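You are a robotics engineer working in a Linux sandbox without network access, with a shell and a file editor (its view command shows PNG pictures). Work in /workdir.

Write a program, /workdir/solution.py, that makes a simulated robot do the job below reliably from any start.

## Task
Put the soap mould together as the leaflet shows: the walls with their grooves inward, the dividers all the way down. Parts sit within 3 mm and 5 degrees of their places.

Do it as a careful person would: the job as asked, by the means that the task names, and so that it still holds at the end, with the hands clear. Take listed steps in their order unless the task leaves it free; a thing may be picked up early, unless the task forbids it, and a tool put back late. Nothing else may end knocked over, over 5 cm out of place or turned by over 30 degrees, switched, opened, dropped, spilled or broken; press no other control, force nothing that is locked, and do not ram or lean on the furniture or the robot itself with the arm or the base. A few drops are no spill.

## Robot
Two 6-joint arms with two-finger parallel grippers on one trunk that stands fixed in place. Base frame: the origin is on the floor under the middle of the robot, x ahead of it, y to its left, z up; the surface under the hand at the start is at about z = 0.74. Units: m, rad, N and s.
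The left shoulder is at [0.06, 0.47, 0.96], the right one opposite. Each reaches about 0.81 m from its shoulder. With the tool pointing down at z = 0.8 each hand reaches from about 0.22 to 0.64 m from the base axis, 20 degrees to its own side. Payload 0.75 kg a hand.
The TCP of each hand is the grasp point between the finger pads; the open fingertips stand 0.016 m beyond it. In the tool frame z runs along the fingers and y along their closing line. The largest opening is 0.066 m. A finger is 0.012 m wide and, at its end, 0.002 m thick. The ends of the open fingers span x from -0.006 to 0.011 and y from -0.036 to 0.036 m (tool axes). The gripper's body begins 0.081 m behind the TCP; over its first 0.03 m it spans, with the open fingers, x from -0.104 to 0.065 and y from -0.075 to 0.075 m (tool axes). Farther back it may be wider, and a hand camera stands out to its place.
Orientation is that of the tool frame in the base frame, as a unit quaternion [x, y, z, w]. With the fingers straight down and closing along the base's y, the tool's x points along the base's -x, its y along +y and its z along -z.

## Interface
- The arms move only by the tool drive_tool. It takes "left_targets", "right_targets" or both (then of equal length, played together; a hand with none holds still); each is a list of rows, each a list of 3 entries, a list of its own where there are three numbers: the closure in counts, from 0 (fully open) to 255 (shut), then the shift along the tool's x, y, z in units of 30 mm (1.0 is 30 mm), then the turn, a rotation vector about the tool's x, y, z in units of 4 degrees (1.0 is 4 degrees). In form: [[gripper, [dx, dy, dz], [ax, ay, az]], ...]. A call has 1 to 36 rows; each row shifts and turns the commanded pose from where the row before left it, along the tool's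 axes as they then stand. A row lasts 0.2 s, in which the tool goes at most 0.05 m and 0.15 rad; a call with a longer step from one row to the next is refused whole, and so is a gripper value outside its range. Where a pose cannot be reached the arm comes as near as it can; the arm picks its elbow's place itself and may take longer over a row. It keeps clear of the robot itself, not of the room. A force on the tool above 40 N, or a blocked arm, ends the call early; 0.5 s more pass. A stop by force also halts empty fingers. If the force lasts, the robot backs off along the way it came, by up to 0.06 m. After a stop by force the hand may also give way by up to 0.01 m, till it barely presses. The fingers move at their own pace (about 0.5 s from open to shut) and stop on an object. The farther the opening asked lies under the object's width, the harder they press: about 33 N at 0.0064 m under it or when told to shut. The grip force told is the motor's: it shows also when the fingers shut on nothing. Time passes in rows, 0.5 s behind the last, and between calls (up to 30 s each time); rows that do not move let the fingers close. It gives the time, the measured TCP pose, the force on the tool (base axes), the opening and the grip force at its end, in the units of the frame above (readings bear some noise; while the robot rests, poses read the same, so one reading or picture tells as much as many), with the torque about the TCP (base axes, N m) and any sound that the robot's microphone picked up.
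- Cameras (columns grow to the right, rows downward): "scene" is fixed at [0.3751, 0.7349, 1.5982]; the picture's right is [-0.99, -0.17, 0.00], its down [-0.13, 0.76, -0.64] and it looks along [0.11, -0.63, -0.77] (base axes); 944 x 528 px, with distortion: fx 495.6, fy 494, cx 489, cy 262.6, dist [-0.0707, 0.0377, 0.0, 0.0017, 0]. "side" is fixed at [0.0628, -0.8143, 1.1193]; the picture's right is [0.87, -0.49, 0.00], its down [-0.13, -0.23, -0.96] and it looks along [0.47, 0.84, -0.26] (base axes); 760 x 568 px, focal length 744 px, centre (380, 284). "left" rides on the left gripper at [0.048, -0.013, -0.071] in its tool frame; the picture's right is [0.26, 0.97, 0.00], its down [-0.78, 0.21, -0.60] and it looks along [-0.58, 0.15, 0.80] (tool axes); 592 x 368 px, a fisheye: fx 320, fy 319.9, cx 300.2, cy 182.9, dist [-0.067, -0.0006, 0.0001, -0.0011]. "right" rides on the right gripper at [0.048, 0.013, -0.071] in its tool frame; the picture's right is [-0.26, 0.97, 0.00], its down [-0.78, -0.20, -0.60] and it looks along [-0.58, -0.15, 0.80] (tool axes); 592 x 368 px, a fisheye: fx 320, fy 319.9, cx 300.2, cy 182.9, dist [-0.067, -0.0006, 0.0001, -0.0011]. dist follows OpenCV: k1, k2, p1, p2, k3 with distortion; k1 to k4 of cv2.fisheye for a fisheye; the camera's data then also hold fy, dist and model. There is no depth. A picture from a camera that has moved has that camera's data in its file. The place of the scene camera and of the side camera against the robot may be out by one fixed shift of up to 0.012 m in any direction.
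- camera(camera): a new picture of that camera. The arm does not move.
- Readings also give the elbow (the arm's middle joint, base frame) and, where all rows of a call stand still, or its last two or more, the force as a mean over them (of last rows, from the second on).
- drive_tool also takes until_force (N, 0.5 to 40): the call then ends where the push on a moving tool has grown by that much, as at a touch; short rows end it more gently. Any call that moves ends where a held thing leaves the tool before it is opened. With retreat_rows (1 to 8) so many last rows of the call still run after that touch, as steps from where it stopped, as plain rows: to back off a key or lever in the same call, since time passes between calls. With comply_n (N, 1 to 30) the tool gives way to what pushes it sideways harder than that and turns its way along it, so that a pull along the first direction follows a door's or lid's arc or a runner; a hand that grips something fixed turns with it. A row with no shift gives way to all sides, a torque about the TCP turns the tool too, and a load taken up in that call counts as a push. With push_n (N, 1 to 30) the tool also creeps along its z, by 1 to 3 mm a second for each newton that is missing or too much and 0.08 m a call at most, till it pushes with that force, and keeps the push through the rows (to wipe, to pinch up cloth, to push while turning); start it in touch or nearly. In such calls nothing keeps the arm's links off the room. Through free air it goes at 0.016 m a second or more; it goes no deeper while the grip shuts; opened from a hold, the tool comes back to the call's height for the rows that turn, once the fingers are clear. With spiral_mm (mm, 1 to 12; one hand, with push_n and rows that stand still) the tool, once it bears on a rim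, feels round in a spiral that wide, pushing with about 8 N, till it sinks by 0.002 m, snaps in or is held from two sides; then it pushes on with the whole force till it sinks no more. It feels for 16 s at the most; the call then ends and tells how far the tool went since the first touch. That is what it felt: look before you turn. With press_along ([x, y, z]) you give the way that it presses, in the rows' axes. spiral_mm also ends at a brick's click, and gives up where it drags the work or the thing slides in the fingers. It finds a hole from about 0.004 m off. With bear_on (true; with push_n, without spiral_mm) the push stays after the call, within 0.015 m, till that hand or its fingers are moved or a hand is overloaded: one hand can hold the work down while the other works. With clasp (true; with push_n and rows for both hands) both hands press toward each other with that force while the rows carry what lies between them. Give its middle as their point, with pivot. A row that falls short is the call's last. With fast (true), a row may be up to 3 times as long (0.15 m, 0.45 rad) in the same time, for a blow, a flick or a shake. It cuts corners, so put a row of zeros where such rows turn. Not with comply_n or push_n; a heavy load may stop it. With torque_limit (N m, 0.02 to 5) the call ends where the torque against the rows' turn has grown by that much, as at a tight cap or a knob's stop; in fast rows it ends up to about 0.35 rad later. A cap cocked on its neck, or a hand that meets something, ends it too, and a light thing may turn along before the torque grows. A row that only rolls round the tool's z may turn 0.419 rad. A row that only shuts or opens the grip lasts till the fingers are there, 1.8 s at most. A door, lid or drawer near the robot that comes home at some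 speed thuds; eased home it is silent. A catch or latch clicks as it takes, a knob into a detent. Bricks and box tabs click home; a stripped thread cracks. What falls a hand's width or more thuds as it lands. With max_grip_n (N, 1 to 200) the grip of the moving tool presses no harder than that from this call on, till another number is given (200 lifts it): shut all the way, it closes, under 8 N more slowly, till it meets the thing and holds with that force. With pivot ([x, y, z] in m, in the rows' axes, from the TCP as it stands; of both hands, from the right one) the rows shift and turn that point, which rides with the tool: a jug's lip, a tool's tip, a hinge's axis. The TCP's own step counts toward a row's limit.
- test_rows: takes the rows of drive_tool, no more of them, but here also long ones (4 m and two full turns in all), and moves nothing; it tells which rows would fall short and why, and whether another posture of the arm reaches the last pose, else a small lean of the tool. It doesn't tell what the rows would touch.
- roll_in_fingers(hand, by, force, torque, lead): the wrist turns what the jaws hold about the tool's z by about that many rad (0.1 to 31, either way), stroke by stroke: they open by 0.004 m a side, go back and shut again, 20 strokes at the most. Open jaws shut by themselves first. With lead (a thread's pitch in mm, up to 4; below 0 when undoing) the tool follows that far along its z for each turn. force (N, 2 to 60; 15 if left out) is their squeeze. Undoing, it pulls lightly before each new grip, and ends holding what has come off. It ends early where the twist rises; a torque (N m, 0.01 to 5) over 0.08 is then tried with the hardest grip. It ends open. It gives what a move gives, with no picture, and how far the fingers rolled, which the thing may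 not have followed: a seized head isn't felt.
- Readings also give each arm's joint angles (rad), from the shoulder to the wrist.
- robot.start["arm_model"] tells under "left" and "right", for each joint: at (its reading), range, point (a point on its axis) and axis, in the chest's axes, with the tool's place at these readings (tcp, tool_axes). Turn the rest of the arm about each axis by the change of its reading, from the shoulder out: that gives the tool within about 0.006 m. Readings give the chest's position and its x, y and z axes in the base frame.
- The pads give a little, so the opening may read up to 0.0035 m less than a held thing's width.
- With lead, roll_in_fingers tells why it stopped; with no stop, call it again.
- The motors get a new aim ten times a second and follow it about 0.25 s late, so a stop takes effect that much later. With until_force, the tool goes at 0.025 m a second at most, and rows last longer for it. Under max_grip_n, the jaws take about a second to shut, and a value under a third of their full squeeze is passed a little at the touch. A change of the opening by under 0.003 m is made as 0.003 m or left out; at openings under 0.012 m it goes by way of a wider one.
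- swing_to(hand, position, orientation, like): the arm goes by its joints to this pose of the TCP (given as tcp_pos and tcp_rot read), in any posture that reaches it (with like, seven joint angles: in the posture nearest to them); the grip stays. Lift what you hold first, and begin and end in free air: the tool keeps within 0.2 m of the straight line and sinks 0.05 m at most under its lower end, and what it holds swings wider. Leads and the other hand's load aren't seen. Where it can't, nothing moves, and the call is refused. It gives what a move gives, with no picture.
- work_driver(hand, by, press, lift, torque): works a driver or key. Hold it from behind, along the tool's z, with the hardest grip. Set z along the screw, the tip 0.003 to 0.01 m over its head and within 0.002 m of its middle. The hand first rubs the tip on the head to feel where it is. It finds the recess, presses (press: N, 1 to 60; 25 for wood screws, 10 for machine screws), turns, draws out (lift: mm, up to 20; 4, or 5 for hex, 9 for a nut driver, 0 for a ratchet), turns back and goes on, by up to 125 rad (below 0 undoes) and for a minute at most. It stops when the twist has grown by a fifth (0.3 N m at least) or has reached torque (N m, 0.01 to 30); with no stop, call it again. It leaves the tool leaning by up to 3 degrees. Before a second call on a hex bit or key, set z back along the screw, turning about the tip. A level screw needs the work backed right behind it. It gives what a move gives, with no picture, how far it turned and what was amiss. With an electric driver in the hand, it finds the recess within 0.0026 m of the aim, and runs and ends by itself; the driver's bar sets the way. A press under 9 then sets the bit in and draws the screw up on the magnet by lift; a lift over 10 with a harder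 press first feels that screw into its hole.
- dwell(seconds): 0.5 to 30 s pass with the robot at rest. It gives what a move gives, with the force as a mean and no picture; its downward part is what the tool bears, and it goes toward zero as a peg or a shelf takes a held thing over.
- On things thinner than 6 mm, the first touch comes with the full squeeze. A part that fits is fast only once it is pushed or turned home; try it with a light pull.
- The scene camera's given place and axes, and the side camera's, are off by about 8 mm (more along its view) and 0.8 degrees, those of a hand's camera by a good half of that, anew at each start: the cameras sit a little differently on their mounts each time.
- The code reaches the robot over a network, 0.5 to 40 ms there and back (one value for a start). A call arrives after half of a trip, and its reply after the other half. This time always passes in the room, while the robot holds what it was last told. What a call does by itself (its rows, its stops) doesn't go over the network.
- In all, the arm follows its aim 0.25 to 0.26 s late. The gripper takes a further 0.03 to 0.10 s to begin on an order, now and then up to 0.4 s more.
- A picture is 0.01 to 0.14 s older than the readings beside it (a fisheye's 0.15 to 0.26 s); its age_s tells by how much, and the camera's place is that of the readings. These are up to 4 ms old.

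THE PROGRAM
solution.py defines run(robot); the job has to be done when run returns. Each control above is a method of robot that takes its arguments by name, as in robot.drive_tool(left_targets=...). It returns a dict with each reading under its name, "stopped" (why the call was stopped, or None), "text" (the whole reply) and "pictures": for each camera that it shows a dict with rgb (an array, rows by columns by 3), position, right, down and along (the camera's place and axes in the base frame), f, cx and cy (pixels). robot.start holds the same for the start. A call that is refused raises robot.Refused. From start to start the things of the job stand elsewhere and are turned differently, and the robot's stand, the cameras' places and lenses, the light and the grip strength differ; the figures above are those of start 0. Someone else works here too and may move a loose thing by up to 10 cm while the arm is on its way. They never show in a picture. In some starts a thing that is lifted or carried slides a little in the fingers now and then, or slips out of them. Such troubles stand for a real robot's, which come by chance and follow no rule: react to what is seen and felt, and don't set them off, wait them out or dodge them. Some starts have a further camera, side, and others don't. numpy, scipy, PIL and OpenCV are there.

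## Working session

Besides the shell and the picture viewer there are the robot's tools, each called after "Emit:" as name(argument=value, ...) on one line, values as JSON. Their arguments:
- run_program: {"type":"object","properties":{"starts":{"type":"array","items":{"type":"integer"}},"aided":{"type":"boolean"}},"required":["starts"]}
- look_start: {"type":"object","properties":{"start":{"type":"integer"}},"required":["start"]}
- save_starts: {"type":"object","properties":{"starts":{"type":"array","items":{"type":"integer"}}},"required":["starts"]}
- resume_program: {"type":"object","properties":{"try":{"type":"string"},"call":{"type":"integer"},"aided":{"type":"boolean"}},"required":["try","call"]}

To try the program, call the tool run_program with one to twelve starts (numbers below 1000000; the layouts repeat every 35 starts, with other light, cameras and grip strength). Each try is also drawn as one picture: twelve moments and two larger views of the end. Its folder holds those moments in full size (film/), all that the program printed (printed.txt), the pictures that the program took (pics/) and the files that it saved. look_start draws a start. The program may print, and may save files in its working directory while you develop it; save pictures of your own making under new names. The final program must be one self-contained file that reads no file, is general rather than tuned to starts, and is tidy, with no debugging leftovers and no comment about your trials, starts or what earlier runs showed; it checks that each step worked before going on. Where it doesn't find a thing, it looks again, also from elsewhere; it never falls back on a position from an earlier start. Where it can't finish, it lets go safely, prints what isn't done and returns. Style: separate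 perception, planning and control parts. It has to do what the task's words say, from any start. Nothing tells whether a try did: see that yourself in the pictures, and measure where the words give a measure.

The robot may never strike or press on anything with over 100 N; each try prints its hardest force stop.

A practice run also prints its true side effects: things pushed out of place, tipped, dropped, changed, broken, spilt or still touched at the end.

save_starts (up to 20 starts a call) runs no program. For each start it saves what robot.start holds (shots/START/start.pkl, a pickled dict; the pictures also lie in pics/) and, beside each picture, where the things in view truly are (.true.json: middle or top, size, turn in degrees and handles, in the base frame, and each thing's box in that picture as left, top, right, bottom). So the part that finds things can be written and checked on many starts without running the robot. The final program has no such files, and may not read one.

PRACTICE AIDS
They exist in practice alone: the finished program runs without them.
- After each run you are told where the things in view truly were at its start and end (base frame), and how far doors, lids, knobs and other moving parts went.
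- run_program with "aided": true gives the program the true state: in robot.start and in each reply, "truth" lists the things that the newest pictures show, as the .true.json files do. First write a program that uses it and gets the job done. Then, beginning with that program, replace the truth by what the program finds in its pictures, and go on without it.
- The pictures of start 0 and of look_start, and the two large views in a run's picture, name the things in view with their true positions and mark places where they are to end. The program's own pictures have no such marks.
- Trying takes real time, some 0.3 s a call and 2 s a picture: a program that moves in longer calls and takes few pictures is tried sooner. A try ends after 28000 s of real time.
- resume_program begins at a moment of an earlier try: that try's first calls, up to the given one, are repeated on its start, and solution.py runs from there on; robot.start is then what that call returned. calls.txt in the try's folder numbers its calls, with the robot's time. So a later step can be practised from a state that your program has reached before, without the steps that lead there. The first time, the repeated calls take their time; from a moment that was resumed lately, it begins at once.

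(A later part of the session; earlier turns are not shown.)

```bash
cd /workdir; cat src/00_head.py src/10_geometry.py src/20_parts.py src/22_arm.py src/24_mould.py
```

```text
import copy
import itertools
import math

import cv2
import numpy as np
from scipy import ndimage, optimize
from scipy.spatial import cKDTree
from scipy.spatial.transform import Rotation

# ============================================================================
# Geometry: poses are 4 x 4 matrices, lengths in metres, angles in radians
# ============================================================================

MM = 1e-3
DEG = math.pi / 180
UP = np.array([0.0, 0.0, 1.0])


def rotation(vector):
    return cv2.Rodrigues(np.asarray(vector, float))[0]


def rotation_vector(matrix):
    return Rotation.from_matrix(matrix).as_rotvec()


def pose(position=(0, 0, 0), turn=(0, 0, 0)):
    out = np.eye(4)
    out[:3, :3] = rotation(turn)
    out[:3, 3] = position
    return out


def about_y(angle):
    c, s, zero = np.cos(angle), np.sin(angle), np.zeros_like(angle)
    return np.moveaxis(np.array([[c, zero, s], [zero, zero + 1, zero], [-s, zero, c]]), (0, 1), (-2, -1))


def about_z(angle):
    c, s, zero = np.cos(angle), np.sin(angle), np.zeros_like(angle)
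    return np.moveaxis(np.array([[c, -s, zero], [s, c, zero], [zero, zero, zero + 1]]), (0, 1), (-2, -1))


def flat_pose(x, y, z, yaw):
    """An upright pose, or a stack of them."""
    x, y, z, yaw = np.broadcast_arrays(x, y, z, np.asarray(yaw, float))
    out = np.zeros(yaw.shape + (4, 4))
    out[..., :3, :3], out[..., 3] = about_z(yaw), np.stack([x, y, z, np.ones_like(yaw)], -1)
    return out


def inverse(a):
    out = np.eye(4)
    out[:3, :3] = a[:3, :3].T
    out[:3, 3] = -a[:3, :3].T @ a[:3, 3]
    return out


def carry(a, points):
    """Points of a's frame, in the frame that a is given in. A stack of poses gives a stack of results."""
    return np.asarray(points) @ np.swapaxes(a[..., :3, :3], -1, -2) + (a[:3, 3] if a.ndim == 2 else a[..., None, :3, 3])


def shifted(a, shift):
    out = a.copy()
    out[..., :3, 3] += shift
    return out


def nudged(a, step):
    """The pose shifted by step[:3] and turned about its own origin by step[3:]."""
    out = shifted(a, step[:3])
    out[..., :3, :3] = rotation(step[3:]) @ a[..., :3, :3]
    return out


def difference(a, b):
    """The step that nudges b onto a."""
    return np.r_[a[:3, 3] - b[:3, 3], rotation_vector(a[:3, :3] @ b[:3, :3].T)]


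def yaw_of(a):
    return np.arctan2(a[..., 1, 0], a[..., 0, 0])


def wrap(angle, period=2 * math.pi):
    return (angle + period / 2) % period - period / 2


def unit(v):
    return v / np.maximum(np.linalg.norm(v, axis=-1, keepdims=True), 1e-12)


def skew(v):
    return np.array([[0, -v[2], v[1]], [v[2], 0, -v[0]], [-v[1], v[0], 0]])


def halfway(a, b, share):
    """The pose that lies this share of the way from a to b."""
    return nudged(a, share * difference(b, a))


def lattice(low, high, spacing):
    """Points that cover the faces of a box."""
    axes = [np.linspace(a, b, max(2, math.ceil((b - a) / spacing) + 1)) for a, b in zip(low, high)]
    points = np.stack(np.meshgrid(*axes), -1).reshape(-1, 3)
    return points[((points == low) | (points == high)).any(1)]
# ============================================================================
# Models: the parts. A part's frame has its origin in the middle of its foot,
# x along its length and z up; a wall's grooves open toward its -y.
# ============================================================================

TABLE, WALL, BOARD, PLASTIC, DARK = range(5)        # classes of colour
TABLE_Z = 0.74
PLATFORM_X, PLATFORM_Z = 0.178, 0.82    # front and top of the plate that carries the arms
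BASE_TOP = 27.7 * MM
PIN_X, PIN_Y, PIN_TOP = 92 * MM, 91.3 * MM, 50 * MM
SIDE_Y, END_X, CELL = 88.3 * MM, 125.5 * MM, 60 * MM     # where walls and dividers stand on the base
RACK_X, RACK_FLOOR = np.array([-69, -23, 23, 69]) * MM, 6 * MM


class Shape:
    """A solid, given in millimetres: boxes that block the view, and points along its edges."""

    SPACING = 2.0

    def __init__(self, name, colour):
        self.name, self.colour = name, colour
        self.boxes, self.samples, self.labels = [], [], []

    def box(self, low, high):
        self.boxes.append((low, high))

    def line(self, a, b, face_a, face_b):
        """An edge between two faces, which are given by their normals."""
        a, b = np.array(a, float), np.array(b, float)
        length = np.linalg.norm(b - a)
        count, number = max(1, round(length / self.SPACING)), len(self.labels)
        for share in (np.arange(count) + 0.5) / count:
            self.samples.append((a + share * (b - a), (b - a) / length, face_a, face_b))
            self.labels.append((number, count, length / count, 0))

    def hole(self, centre, radius, count=12):
        """The rim of a hole in a top face."""
        for angle in np.arange(count) * 2 * math.pi / count:
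            out = np.array([math.cos(angle), math.sin(angle), 0])
            self.samples.append((centre + radius * out, np.cross(UP, out), UP, -out))
            self.labels.append((len(self.labels), count, 2 * math.pi * radius / count, 1))

    def prism(self, outline, low, high, axes=(0, 1, 2)):
        """The edges of an anticlockwise outline that is drawn out along the last of the axes."""
        def point(u, v, w):
            out = np.zeros(3)
            out[list(axes)] = u, v, w
            return out

        outline = np.array(outline, float)
        outward = [point(v, -u, 0) for u, v in unit(np.roll(outline, -1, 0) - outline)]
        for i in range(len(outline)):
            a, b = outline[i - 1], outline[i]
            self.line(point(*a, low), point(*b, low), point(0, 0, -1), outward[i - 1])
            self.line(point(*a, high), point(*b, high), point(0, 0, 1), outward[i - 1])
            self.line(point(*b, low), point(*b, high), outward[i - 1], outward[i])

    def finished(self):
        self.boxes = np.array(self.boxes, float) * MM
        self.bounds = np.array([self.boxes[:, 0].min(0), self.boxes[:, 1].max(0)])
        self.length, self.thickness, self.height = self.bounds[1] - self.bounds[0]
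        points, self.tangents, self.normal_a, self.normal_b = np.array(self.samples, float).reshape(-1, 4, 3).swapaxes(0, 1)
        edge, self.edge_size, lengths, self.rim = np.array(self.labels).reshape(-1, 4).T
        self.points, self.lengths, self.edge = points * MM, lengths * MM, edge.astype(int)
        return self


def wall_shape(name, length, thickness, grooves, holes=()):
    shape, a, b, height = Shape(name, WALL), length / 2, thickness / 2, 44.8
    outline, start = [(-a, -b)], -a
    for x, width, depth in grooves:
        left, right = x - width / 2, x + width / 2
        outline += [(left, -b), (left, depth - b), (right, depth - b), (right, -b)]
        shape.box((start, -b, 0), (left, b, height))
        start = right
    shape.box((start, -b, 0), (a, b, height))
    shape.box((-a, depth - b, 0), (a, b, height))
    shape.notches = np.array([(x, depth / 2 - b, height) for x, width, _ in grooves if width < 10]) * MM
    shape.prism(outline + [(a, -b), (a, b), (-a, b)], 0, height)
    for x in holes:
        shape.hole(np.array([x, (PIN_Y - SIDE_Y) / MM, height]), 4.45)
    return shape.finished()


def base_shape():
    shape, a, b, top = Shape("base", BOARD), 154.9, 107.7, BASE_TOP / MM
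    shape.prism([(-a, -b), (a, -b), (a, b), (-a, b)], 0, top)
    shape.box((-a, -b, 0), (a, b, top))
    for x, y in itertools.product((-PIN_X / MM, PIN_X / MM), (-PIN_Y / MM, PIN_Y / MM)):
        shape.box((x - 4, y - 4, top), (x + 4, y + 4, PIN_TOP / MM))
    return shape.finished()


def long_divider_shape():
    shape, a, height, slot, depth = Shape("long divider", PLASTIC), 121.85, 44.5, 2.9, 23.2
    outline, start = [(-a, 0), (a, 0), (a, height)], a
    for x in (CELL / MM, 0, -CELL / MM):
        outline += [(x + slot, height), (x + slot, height - depth), (x - slot, height - depth), (x - slot, height)]
        shape.box((x + slot, -2, 0), (start, 2, height))
        start = x - slot
    shape.box((-a, -2, 0), (start, 2, height))
    shape.box((-a, -2, 0), (a, 2, height - depth))
    shape.prism(outline + [(-a, height)], -2, 2, (0, 2, 1))
    return shape.finished()


def short_divider_shape():
    shape, a, height, slot, depth = Shape("short divider", PLASTIC), 82.5, 44.5, 2.95, 23.3
    tab_foot, tab_top, top = 38.4, 28.5, 61.5
    half = [(slot, depth), (slot, 0), (a, 0), (a, height), (tab_foot, height), (tab_top, top)]
    shape.prism(half + [(-x, z) for x, z in half[::-1]], -2, 2, (0, 2, 1))
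    shape.box((-a, -2, 0), (-slot, 2, height))
    shape.box((slot, -2, 0), (a, 2, height))
    for x, z in ((tab_top, top), ((tab_top + tab_foot) / 2, (top + height) / 2)):
        shape.box((-x, -2, depth), (x, 2, z))
    return shape.finished()


def rack_shape():
    shape, a, b, rail, floor, top = Shape("rack", BOARD), 87, 52, 13.6, RACK_FLOOR / MM, 28
    shape.box((-a, -b, 0), (a, b, floor))
    cuts = [-a] + [x / MM + k * 2.8 for x in RACK_X for k in (-1, 1)] + [a]
    for k in (-1, 1):
        near, far = sorted((k * b, k * (b - rail)))
        for start, end in zip(cuts[::2], cuts[1::2]):
            shape.box((start, near, 0), (end, far, top))
            shape.line((start, near, top), (end, near, top), UP, (0, -1, 0))
            shape.line((start, far, top), (end, far, top), UP, (0, 1, 0))
        shape.line((-a, k * b, 0), (a, k * b, 0), -UP, (0, k, 0))
        shape.line((k * a, -b, 0), (k * a, b, 0), -UP, (k, 0, 0))
        shape.line((k * a, rail - b, floor), (k * a, b - rail, floor), UP, (k, 0, 0))
        for j in (-1, 1):
            shape.line((j * a, near, top), (j * a, far, top), UP, (j, 0, 0))
            shape.line((j * a, k * b, 0), (j * a, k * b, top), (j, 0, 0), (0, k, 0))
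    return shape.finished()


def platform_shape():
    """The plate that carries the arms, a little enlarged."""
    shape = Shape("platform", DARK)
    shape.box((-600, -900, 0), (PLATFORM_X / MM + 10, 900, PLATFORM_Z / MM + 4))
    return shape.finished()


BASE, RACK, PLATFORM = base_shape(), rack_shape(), platform_shape()
LONG_DIVIDER, SHORT_DIVIDER = long_divider_shape(), short_divider_shape()
END_WALL = wall_shape("end wall", 165, 15, [(0, 5.8, 5)])
SIDE_WALL = wall_shape("side wall", 292, 22, holes=(-PIN_X / MM, PIN_X / MM), grooves=[
    (x / MM, 16.8 if abs(x) == END_X else 5.8, 6) for x in (-END_X, -CELL, 0, CELL, END_X)])
# ============================================================================
# Models: the arms
# ============================================================================

def tool_reading(readings, name):
    return pose(readings[name + "_tcp_pos"], Rotation.from_quat(readings[name + "_tcp_rot"]).as_rotvec())


class Arm:
    """Kinematics of one arm: waist, shoulder, elbow, forearm roll, wrist pitch and tool roll.

    All methods take stacks of postures or poses as well as single ones."""

    JOINTS = [0, 1, 3, 4, 5, 6]         # their places among the readings

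    def __init__(self, name, start):
        model = start["arm_model"][name]
        at, points = np.array(model["at"]), np.array(model["point"])
        self.name = name
        self.side = 1 if name == "left" else -1
        sense = np.sign(model["axis"][0][2])
        self.sense = np.array([sense, 1, 1, sense, 1, sense])
        self.low, self.high = np.array(model["range"])[self.JOINTS].T
        self.shoulder = points[1] + start["chest position"]
        self.upper = (points[3] - points[1]) @ about_z(sense * at[0]) @ about_y(at[1])
        self.forearm = np.linalg.norm(points[5] - points[3])
        self.hand = np.linalg.norm(model["tcp"] - points[5])

    def posture(self, readings):
        """The joints' angles, from the tool's pose where that can be done: it is read more finely than they are."""
        coarse = np.array(readings[self.name + "_joint angles"])[self.JOINTS] * self.sense
        fine = self.solve(tool_reading(readings, self.name))
        return fine if np.abs(fine - coarse).max() < 0.03 else coarse

    def links(self, posture):
        """The elbow, the wrist and the tool's pose."""
        q = np.moveaxis(np.asarray(posture, float), -1, 0)
        upper = about_z(q[0]) @ about_y(q[1])
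        fore = upper @ about_y(q[2])
        elbow = self.shoulder + upper @ self.upper
        wrist = elbow + self.forearm * fore[..., 2]
        tool = np.zeros(q.shape[1:] + (4, 4))
        tool[..., :3, :3] = fore @ about_z(q[3]) @ about_y(q[4]) @ about_z(q[5])
        tool[..., :3, 3] = wrist + self.hand * tool[..., :3, 2]
        tool[..., 3, 3] = 1
        return elbow, wrist, tool

    def tool(self, posture):
        return self.links(posture)[2]

    def solve(self, tool):
        """The elbow-up posture for a pose of the tool; not a number where it is out of reach."""
        x, y, z = np.moveaxis(tool[..., :3, 3] - self.hand * tool[..., :3, 2] - self.shoulder, -1, 0)
        out, upper, kink = np.hypot(x, y), np.linalg.norm(self.upper), math.atan2(self.upper[0], self.upper[2])
        cosine = (out ** 2 + z ** 2 - upper ** 2 - self.forearm ** 2) / (2 * upper * self.forearm)
        bend = np.arccos(np.where(np.abs(cosine) < 1, cosine, np.nan))
        waist, elbow = np.arctan2(y, x), bend + kink
        shoulder = np.arctan2(out, z) - kink - np.arctan2(self.forearm * np.sin(bend), upper + self.forearm * cosine)
        rest = np.swapaxes(about_z(waist) @ about_y(shoulder + elbow), -1, -2) @ tool[..., :3, :3]
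        return np.stack([waist, shoulder, elbow, np.arctan2(rest[..., 1, 2], rest[..., 0, 2]),
                         np.arccos(np.clip(rest[..., 2, 2], -1, 1)), np.arctan2(rest[..., 2, 1], -rest[..., 2, 0])], -1)

    def ease(self, posture):
        """How far a posture is from the joints' stops and from stretched joints, in radians; -1 out of reach."""
        low = np.maximum(self.low, [-9, -9, 0.45, -1.9, 0.1, -9])
        high = np.minimum(self.high, [9, 9, 9, 1.9, 9, 9])
        return np.nan_to_num(np.minimum(posture - low, high - posture).min(-1), nan=-1.0)


FULL_OPENING = 66 * MM
PAD = np.array([2.2, 0, 13]) * MM       # where the fingertips grip, in the tool's frame
BLADE = np.array([                      # the two convex pieces of a finger; y counts outward from the tip's inner face
    (7.2, 0, 16), (-2.8, 0, 16), (7.2, 3.2, 16), (-2.8, 3.2, 16),
    (23, 5, -42), (22, 25, -42), (-40, 5, -50), (-40, 25, -50)]) * MM
KNUCKLE = np.array([(x, y, z) for x, z in ((19, -37), (27, -42), (29, -53), (18, -62), (-40, -50), (-40, -62))
                    for y in (5, 30)]) * MM
GRIPPER_BOXES = np.array([              # rail, camera, mount and wrist, in the tool's frame
    [(-45, -75, -112), (25, 75, -72)], [(25, -30, -102), (66, 30, -78)],
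    [(-106, -30, -150), (-40, 30, -95)], [(-38, -38, -225), (38, 38, -112)]]) * MM


def between(points, count):
    """Points on the lines between any two of these."""
    first, second = np.triu_indices(len(points), 1)
    shares = np.linspace(0, 1, count)[:, None, None]
    return (points[first] * shares + points[second] * (1 - shares)).reshape(-1, 3)


def fingers(points, opening):
    """The points of both fingers in the tool's frame."""
    return [(points + [0, opening / 2, 0]) * [1, side, 1] for side in (-1, 1)]


def pointing_down(position, yaw=0.0, tilt=0.0):
    """A pose of the tool with its pads at this position; the fingers lean by 'tilt' toward the direction 'yaw'."""
    return pose(position, (0, 0, yaw)) @ pose(turn=(0, math.pi - tilt, 0)) @ pose(-PAD)


def link_points(start, end, radius):
    """Points on a tube round a link."""
    along = unit(end - start)
    across = unit(np.cross(along, UP + [0.01, 0, 0]))
    ring = [math.cos(a) * across + math.sin(a) * np.cross(along, across) for a in np.arange(8) * math.pi / 4]
    return (np.linspace(start, end, 10)[:, None] + radius * np.array(ring)).reshape(-1, 3)


FINGER_POINTS = np.r_[np.linspace(np.linspace(BLADE[[0, 2]], BLADE[[4, 5]], 9),
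                                  np.linspace(BLADE[[1, 3]], BLADE[[6, 7]], 9), 4).reshape(-1, 3), KNUCKLE]
GRIPPER_POINTS = [lattice(low, high, 30 * MM) for low, high in GRIPPER_BOXES]
# ============================================================================
# Models: the finished mould, in the leaflet's order
# ============================================================================

class Place:
    """Where a part belongs on the base. 'entry' is how far above its seat it starts to engage."""

    def __init__(self, shape, x, y, yaw, entry):
        self.shape, self.entry = shape, entry
        turns = (0,) if shape.colour == WALL else (0, math.pi)
        self.seats = np.array([flat_pose(x, y, BASE_TOP, yaw + turn) for turn in turns])


STEPS = [
    [Place(SIDE_WALL, 0, SIDE_Y, 0, PIN_TOP - BASE_TOP), Place(SIDE_WALL, 0, -SIDE_Y, math.pi, PIN_TOP - BASE_TOP)],
    [Place(END_WALL, k * END_X, 0, -k * math.pi / 2, SIDE_WALL.height) for k in (1, -1)],
    [Place(LONG_DIVIDER, 0, 0, 0, END_WALL.height)],
    [Place(SHORT_DIVIDER, k * CELL, 0, math.pi / 2, SIDE_WALL.height) for k in (1, 0, -1)]]
PLACES = [place for step in STEPS for place in step]
PINS = np.array([(i * PIN_X, j * PIN_Y, PIN_TOP) for i in (-1, 1) for j in (-1, 1)])
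RACK_SEATS = [(SHORT_DIVIDER if k else LONG_DIVIDER, flat_pose(x, 0, RACK_FLOOR, math.pi / 2))
              for k, x in enumerate(RACK_X)]
```

```bash
cd /workdir; cat src/30_pictures.py src/32_fitting.py
```

```text
# ============================================================================
# Perception: pictures and their colours
# ============================================================================

class Lens:
    """Projection between a camera's frame (right, down, along) and its pixels."""

    def __init__(self, data):
        self.height, self.width = data["rgb"].shape[:2]
        self.focal = np.array([data["f"], data.get("fy", data["f"])], float)
        self.centre = np.array([data["cx"], data["cy"]], float) - 0.5
        self.fisheye = data.get("model") == "fisheye"
        self.dist = np.r_[np.asarray(data.get("dist", ()), float), np.zeros(5)][:5]

    def project(self, points):
        x, y, z = np.moveaxis(points, -1, 0)
        k = self.dist
        if self.fisheye:
            r = np.maximum(np.hypot(x, y), 1e-9)
            t = np.minimum(np.arctan2(r, z), 1.45)
            s = t * t
            scale = t * (1 + s * (k[0] + s * (k[1] + s * (k[2] + s * k[3])))) / r
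            flat = np.stack([x * scale, y * scale], -1)
        else:
            z = np.maximum(z, 1e-3)
            x, y = x / z, y / z
            s = np.minimum(x * x + y * y, 3.0)
            scale = 1 + s * (k[0] + s * (k[1] + s * k[4]))
            flat = np.stack([x * scale + 2 * k[2] * x * y + k[3] * (s + 2 * x * x),
                             y * scale + k[2] * (s + 2 * y * y) + 2 * k[3] * x * y], -1)
        return flat * self.focal + self.centre

    def slopes(self, points):
        """Pixels per metre for a move of each point along each axis: n x 2 x 3."""
        here = self.project(points)
        return np.stack([self.project(points + 1e-6 * e) - here for e in np.eye(3)], -1) * 1e6

    def rays(self, pixels):
        pixels = np.asarray(pixels, float)
        flat = (pixels - self.centre) / self.focal
        for _ in range(8):
            if self.fisheye:
                t = np.maximum(np.linalg.norm(flat, axis=-1, keepdims=True), 1e-9)
                ray = np.concatenate([flat / t * np.sin(t), np.cos(t)], -1)
            else:
                ray = unit(np.concatenate([flat, np.ones_like(flat[..., :1])], -1))
            flat = flat + (pixels - self.project(ray)) / self.focal
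        return ray

    def inside(self, pixels, margin=0):
        u, v = pixels[..., 0], pixels[..., 1]
        return (u >= margin) & (v >= margin) & (u <= self.width - 1 - margin) & (v <= self.height - 1 - margin)


def pixels_at(image, places):
    """The image read at fractional places, a 2-D array of (column, row)."""
    places = np.asarray(places, np.float32)
    return cv2.remap(image, places[..., 0], places[..., 1], cv2.INTER_LINEAR,
                     borderMode=cv2.BORDER_REPLICATE)


def soft_step(value, width):
    return 0.5 + 0.5 * np.tanh(value / width)


def log_colour(rgb):
    """Log of red over green, log of green over blue, and log of green."""
    red, green, blue = np.moveaxis(np.log(rgb + 4.0), -1, 0)
    return red - green, green - blue, green


def camera_pose(data):
    return pose(data["position"], rotation_vector(np.c_[data["right"], data["down"], data["along"]]))


class Picture:
    """A picture, the camera's pose as told, and what each pixel is likely to show."""

    def __init__(self, data, cast=None):
        self.lens = Lens(data)
        self.rgb = np.asarray(data["rgb"], np.float32)[..., :3]
        self.told = camera_pose(data)
        self.blind = np.zeros(self.rgb.shape[:2], np.uint8)
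        smooth = cv2.GaussianBlur(self.rgb, (0, 0), 0.7)
        self.cast = cast if cast is not None else self.table_colour(smooth)
        self.colours = self.classify(smooth)

    def table_colour(self, smooth):
        """The camera's colour cast, from the greenest part of the table top."""
        grid = np.stack(np.meshgrid(np.arange(0.27, 0.75, 0.01), np.arange(-0.6, 0.6, 0.01), TABLE_Z), -1)
        places = self.lens.project(carry(inverse(self.told), grid.reshape(-1, 3)))
        seen = pixels_at(smooth, places[self.lens.inside(places)][None])[0]
        a, b, _ = log_colour(seen[seen.max(1) > 45])
        green = a < np.percentile(a, 10) + 0.12
        return float(np.median(a[green])), float(np.median(b[green]))

    def classify(self, smooth):
        raw_a, raw_b, light = log_colour(smooth)
        a, b = raw_a - self.cast[0], raw_b - self.cast[1]
        clipped = soft_step(smooth.max(2) - 246, 6)
        table = soft_step(0.135 - a + 0.15 * b, 0.04) * (1 - clipped)
        wall = soft_step(a - 0.55 * b - 0.43, 0.04)
        rest = (1 - table) * (1 - wall)
        yellow = (1 - clipped) * soft_step(b + 0.5 * (a - 0.3) - 0.08, 0.05) \
            + clipped * soft_step(raw_b - 0.1 - 0.4 * self.cast[1], 0.04)
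        level = np.median(light[table > 0.9]) if (table > 0.9).sum() > 500 else np.median(light)
        bright = soft_step(light - level + 0.2, 0.15)
        yellow = yellow * soft_step(light - level + 0.75, 0.15)
        maps = {TABLE: table, WALL: wall * (1 - table), BOARD: rest * yellow,
                PLASTIC: rest * (1 - yellow) * bright, DARK: rest * (1 - yellow) * (1 - bright)}
        return np.stack([maps[k] for k in sorted(maps)], -1).astype(np.float32)
# ============================================================================
# Perception: fitting the models' edges to pictures
# ============================================================================

class Body:
    """Something rigid whose pose a fit estimates."""

    size = 6

    def __init__(self, where, shape=None):
        self.pose, self.shape = where.copy(), shape

    def nudge(self, step):
        self.pose = nudged(self.pose, step)


class View:
    """A picture from a camera that is mounted on a body."""

    def __init__(self, picture, body, mount):
        self.picture, self.body, self.mount = picture, body, mount

    @property
    def camera(self):
        return self.body.pose @ self.mount

    def project(self, points):
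        return self.picture.lens.project(carry(inverse(self.camera), points))

    def hide(self, pieces):
        """Mark as unseen what these convex point sets cover, and what lies beyond the rim of the lens."""
        lens = self.picture.lens
        rows, columns = np.indices((lens.height, lens.width))
        blind = np.uint8(np.hypot(columns - lens.centre[0], rows - lens.centre[1]) > 0.97 * lens.focal[0])
        for points in pieces:
            points = carry(inverse(self.camera), points)
            points = points[points[:, 2] > 0.3 * np.linalg.norm(points, axis=1)]
            if len(points):
                cv2.fillConvexPoly(blind, cv2.convexHull(np.int32(lens.project(points))), 1)
        self.picture.blind = cv2.dilate(blind, cv2.getStructuringElement(cv2.MORPH_ELLIPSE, (9, 9)))


class Tie:
    """What is known beforehand: body b stands at 'relative' in body a (None: in the room).

    'spread' holds the uncertainty along and about b's own axes."""

    def __init__(self, a, b, relative, spread):
        self.a, self.b, self.relative = a, b, relative.copy()
        self.spread = np.asarray(spread, float)

    def terms(self):
        expected = self.relative if self.a is None else self.a.pose @ self.relative
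        to_b = np.kron(np.eye(2), expected[:3, :3].T) / self.spread[:, None]
        slopes = [(self.b, to_b)]
        if self.a is not None:
            lever = np.eye(6)
            lever[:3, 3:] = -skew(self.b.pose[:3, 3] - self.a.pose[:3, 3])
            slopes.append((self.a, -to_b @ lever))
        return to_b @ difference(self.b.pose, expected), slopes


def cast_rays(origin, directions, bodies, shrink=0.0):
    """For each ray: distance to the first body hit, that body's index, and the normal there."""
    count = len(directions)
    distance, index, normal = np.full(count, np.inf), np.full(count, -1), np.tile(UP, (count, 1))
    for number, body in enumerate(bodies):
        shape, where = body.shape, body.pose
        start = (origin - where[:3, 3]) @ where[:3, :3]
        local = directions @ where[:3, :3]
        reciprocal = 1 / np.where(np.abs(local) < 1e-9, 1e-9, local)
        low, high = (shape.bounds[:, None] - start) * reciprocal
        near = np.flatnonzero(np.minimum(low, high).max(1) < np.maximum(low, high).min(1))
        if not len(near):
            continue
        low = (shape.boxes[:, 0] + shrink - start) * reciprocal[near, None]
        high = (shape.boxes[:, 1] - shrink - start) * reciprocal[near, None]
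        entries = np.minimum(low, high)
        entry = entries.max(2)
        entry[(entry > np.maximum(low, high).min(2)) | (entry < 0)] = np.inf
        rows, box = np.arange(len(near)), entry.argmin(1)
        first = entry[rows, box]
        closer = first < distance[near]
        axis = entries[rows, box].argmax(1)
        hit = near[closer]
        distance[hit], index[hit] = first[closer], number
        normal[hit] = (-np.sign(local[near, axis]) * where[:3, axis]).T[closer]
    return distance, index, normal


class Edges:
    """Points on the edges of some bodies that a view should show, and where it does show them."""

    STEP = 4.0          # pixels between points
    SIDE = 1.75         # pixels from an edge at which its two sides are judged
    CANDIDATES = 3
    NEAR = 0.17         # for points nearer to the camera than this, a 'pixel' is taken that much larger

    def __init__(self, view, bodies, others=(), step=STEP):
        self.view, self.bodies = view, bodies
        blocking = [*bodies, *others, Body(np.eye(4), PLATFORM)]
        self.gather(step)
        eye = view.camera[:3, 3]
        world = self.world()
        depth = np.linalg.norm(world - eye, axis=1)
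        self.keep(cast_rays(eye, unit(world - eye), blocking, 0.15 * MM)[0] > depth - 0.6 * MM)
        self.judge_sides(blocking)

    FIELDS = ("local", "piece", "edge", "place", "normal", "rim")

    def keep(self, chosen):
        for name in self.FIELDS:
            setattr(self, name, getattr(self, name)[chosen])

    def __len__(self):
        return len(self.piece)

    def world(self):
        poses = np.array([body.pose for body in self.bodies])[self.piece]
        return np.einsum("nij,nj->ni", poses[:, :3, :3], self.local) + poses[:, :3, 3]

    @property
    def gauge(self):
        """Measures a move in the picture along each point's normal."""
        return self.normal / (self.normal ** 2).sum(1, keepdims=True)

    def gather(self, step):
        picture, camera = self.view.picture, self.view.camera
        found = []
        for number, body in enumerate(self.bodies):
            shape, to_camera = body.shape, inverse(camera) @ body.pose
            sight = unit(inverse(to_camera)[:3, 3] - shape.points)
            facing = np.maximum((sight * shape.normal_a).sum(1), (sight * shape.normal_b).sum(1)) > 0
            points = carry(to_camera, shape.points)
            place = picture.lens.project(points)
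            along = picture.lens.project(points + 1e-4 * shape.tangents @ to_camera[:3, :3].T) - place
            length = np.linalg.norm(along, axis=1) * shape.lengths / 1e-4
            tally = np.floor(np.cumsum(np.minimum(length / step, 1.0)))
            chosen = facing & (points[:, 2] > 0.02) & picture.lens.inside(place, 4) \
                & (np.diff(tally, prepend=0) > 0) & (length * shape.edge_size > 2.5)
            chosen = np.flatnonzero(chosen)
            column, row = np.rint(place[chosen]).astype(int).T
            chosen = chosen[picture.blind[row, column] == 0]
            pixel = np.clip(self.NEAR / np.linalg.norm(points[chosen], axis=1, keepdims=True), 1, 2.5)
            found.append((shape.points[chosen], np.full(len(chosen), number), shape.edge[chosen] + 10000 * number,
                          place[chosen], pixel * unit(along[chosen] @ [[0, 1], [-1, 0]]), shape.rim[chosen]))
        for name, values in zip(self.FIELDS, zip(*found)):
            setattr(self, name, np.concatenate(values))

    def judge_sides(self, blocking):
        """Keep the points where the model has one clean step, and note the colour on either side."""
        camera, count = self.view.camera, len(self)
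        offsets = np.array([-3.0, -0.6, 0.6, 3.0])
        places = self.place[:, None] + offsets[:, None] * self.normal[:, None]
        rays = self.view.picture.lens.rays(places.reshape(-1, 2)) @ camera[:3, :3].T
        _, index, facing = cast_rays(camera[:3, 3], rays, blocking)
        colour = np.array([body.shape.colour for body in blocking] + [TABLE])[index].reshape(count, 4)
        facing = facing.reshape(count, 4, 3)
        alike = (colour[:, :-1] == colour[:, 1:]) & ((facing[:, :-1] * facing[:, 1:]).sum(2) > 0.8)
        rise = np.rint(facing[:, 2, 2] - facing[:, 1, 2])
        self.sides = colour[:, 1:3]
        self.brighter = np.where(self.rim != 0, self.rim, rise * (colour[:, 1] == colour[:, 2]))
        self.clean = alike[:, 0] & alike[:, 2]
        self.FIELDS = Edges.FIELDS + ("sides", "brighter", "clean")
        self.keep(~alike[:, 1] | (self.rim != 0))

    def search(self, reach):
        """Look along each point's normal for steps with the expected colours on their two sides."""
        count = len(self)
        self.offsets, self.scores = np.zeros((2, count, self.CANDIDATES))
        if not count:
            return self
        picture, margin = self.view.picture, int(round(2 * self.SIDE + 0.5))
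        steps = np.arange(-2 * math.ceil(reach) - margin, 2 * math.ceil(reach) + margin + 1) / 2
        places = self.place[:, None] + steps[:, None] * self.normal[:, None]
        along = (self.normal @ [[0, -1], [1, 0]])[:, None]
        profile = sum(pixels_at(picture.rgb, places + k * along) for k in (-1.2, 0, 1.2)) / 3
        slope = ndimage.gaussian_filter1d(profile, 1.5, axis=1, order=1) * 2
        strength = np.linalg.norm(slope, axis=2)
        colours = np.concatenate([pixels_at(picture.colours[..., :3], places),
                                  pixels_at(picture.colours[..., 3:], places)], -1)
        rows = np.arange(count)
        before = np.roll(colours[rows, :, self.sides[:, 0]], margin, 1)
        after = np.roll(colours[rows, :, self.sides[:, 1]], -margin, 1)
        score = (0.06 + before) * (0.06 + after) * strength ** 3 / (strength ** 3 + 6.0 ** 3)
        score *= (self.brighter[:, None] * slope.sum(2) >= 0) & picture.lens.inside(places, 2)
        score *= pixels_at(picture.blind, places) == 0
        left, right = np.roll(strength, 1, 1), np.roll(strength, -1, 1)
        score *= (strength > left) & (strength >= right)
        score[:, :margin] = score[:, -margin:] = 0
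        best = np.argsort(-score * np.exp(-0.5 * (steps / reach) ** 2), axis=1)[:, :self.CANDIDATES]
        pick = rows[:, None], best
        fraction = 0.5 * (left - right)[pick] / np.minimum((left - 2 * strength + right)[pick], -1e-6)
        self.offsets = steps[best] + 0.5 * np.clip(fraction, -0.5, 0.5)
        self.scores = score[pick]
        return self

    def misses(self, tolerance):
        """Per point: pixels from the step that it most likely belongs to, and how sure that is."""
        moved = ((self.view.project(self.world()) - self.place) * self.gauge).sum(1)
        miss = moved[:, None] - self.offsets
        odds = self.scores * np.exp(-0.5 * (miss / tolerance) ** 2)
        pick = np.arange(len(self)), odds.argmax(1)
        return miss[pick], odds[pick] / (odds.sum(1) + 0.1)

    def slopes(self):
        """How each point's miss changes with a nudge of its own body, and of the camera's body."""
        camera, world = self.view.camera, self.world()
        by_point = np.einsum("ni,nij->nj", self.gauge, self.view.picture.lens.slopes(carry(inverse(camera), world)))
        by_point = by_point @ camera[:3, :3].T
        origins = np.array([body.pose[:3, 3] for body in self.bodies])[self.piece]
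        return (np.c_[by_point, np.cross(world - origins, by_point)],
                -np.c_[by_point, np.cross(world - self.view.body.pose[:3, 3], by_point)])

    def weights(self, sure, tolerance, scale):
        """The points of one edge share part of their error, so long edges count for less per point."""
        _, group = np.unique(self.edge, return_inverse=True)
        together = np.bincount(group, sure)[group]
        own = np.where(self.clean, 0.4, 0.9) * tolerance
        return sure / (own ** 2 + together * (0.15 ** 2 + (0.1 * MM * scale) ** 2))

    def of(self, bodies):
        return np.array([body in bodies for body in self.bodies])[self.piece]


class Fit:
    """The poses of bodies and cameras that best explain some pictures, given the ties."""

    def __init__(self, views, bodies, ties, others=()):
        self.views, self.bodies, self.ties, self.others = list(views), list(bodies), list(ties), list(others)
        self.free = list(dict.fromkeys(unknown for tie in self.ties for unknown, _ in tie.terms()[1]))
        self.edges, self.information = [], None

    def columns(self, unknown):
        start = sum(other.size for other in self.free[:self.free.index(unknown)])
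        return slice(start, start + unknown.size)

    def equations(self, tolerance, assume_seen=False):
        size = sum(unknown.size for unknown in self.free)
        information, pull = np.zeros((size, size)), np.zeros(size)
        for tie in self.ties:
            error, slopes = tie.terms()
            rows = np.zeros((len(error), size))
            for body, slope in slopes:
                rows[:, self.columns(body)] = slope
            information += rows.T @ rows
            pull += rows.T @ error
        for edges in self.edges:
            if not len(edges):
                continue
            miss, sure = (np.zeros(len(edges)), np.ones(len(edges))) if assume_seen else edges.misses(tolerance)
            by_body, by_camera = edges.slopes()
            rows = np.zeros((len(edges), size))
            for body in self.bodies:
                if body in self.free:
                    mine = edges.of([body])
                    rows[mine, self.columns(body)] = by_body[mine]
            if edges.view.body in self.free:
                rows[:, self.columns(edges.view.body)] += by_camera
            weighted = rows.T * edges.weights(sure, tolerance, np.linalg.norm(by_body[:, :3], axis=1))
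            information += weighted @ rows
            pull += weighted @ miss
        return information, pull

    def solve(self, reaches=(12, 6, 3)):
        """Search within each of these distances (pixels) in turn, and settle on what was found."""
        for reach in reaches:
            step = Edges.STEP * (1.5 if reach > 6 else 1)
            self.edges = [Edges(view, self.bodies, self.others, step).search(reach) for view in self.views]
            for tolerance in np.geomspace(reach * 0.6, max(0.8, reach * 0.15), 5):
                self.information, pull = self.equations(tolerance)
                change = -np.linalg.solve(self.information, pull)
                for unknown in self.free:
                    unknown.nudge(change[self.columns(unknown)])
        return self

    def support(self, bodies):
        """How many edge points of these bodies were found where they belong, and how many should show."""
        found = total = 0
        for edges in filter(len, self.edges):
            mine = edges.of(bodies)
            miss, sure = edges.misses(1.0)
            found += int(((sure > 0.4) & (np.abs(miss) < 1.2) & mine).sum())
            total += int(mine.sum())
        return found, total

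    def share(self, bodies):
        found, total = self.support(bodies)
        return found / (total + 15)

    def solve_warily(self, wanted):
        """Search nearby; a wider search may go astray, so it counts only if it explains the wanted groups much better."""
        start = [body.pose for body in self.free]
        near = min(map(self.solve((8, 4, 2.5)).share, wanted))
        if near < 0.7:
            kept, edges, information = [body.pose for body in self.free], self.edges, self.information
            self.move_to(start)
            if min(map(self.solve((22, 11, 5, 2.5)).share, wanted)) < near + 0.12:
                self.move_to(kept)
                self.edges, self.information = edges, information
        return self

    def move_to(self, poses):
        for body, where in zip(self.free, poses):
            body.pose = where

    def spread(self, body, reference, points):
        """The uncertainty of points of a body against another body, along the latter's axes: n x 3."""
        covariance = np.linalg.inv(self.information)
        out = []
        for point in carry(body.pose, points):
            rows = np.zeros((3, len(covariance)))
            for which, sign in ((body, 1), (reference, -1)):
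                if which in self.free:
                    rows[:, self.columns(which)] = sign * np.c_[np.eye(3), -skew(point - which.pose[:3, 3])]
            rows = reference.pose[:3, :3].T @ rows
            out.append(np.sqrt(np.diag(rows @ covariance @ rows.T)))
        return np.array(out)
```

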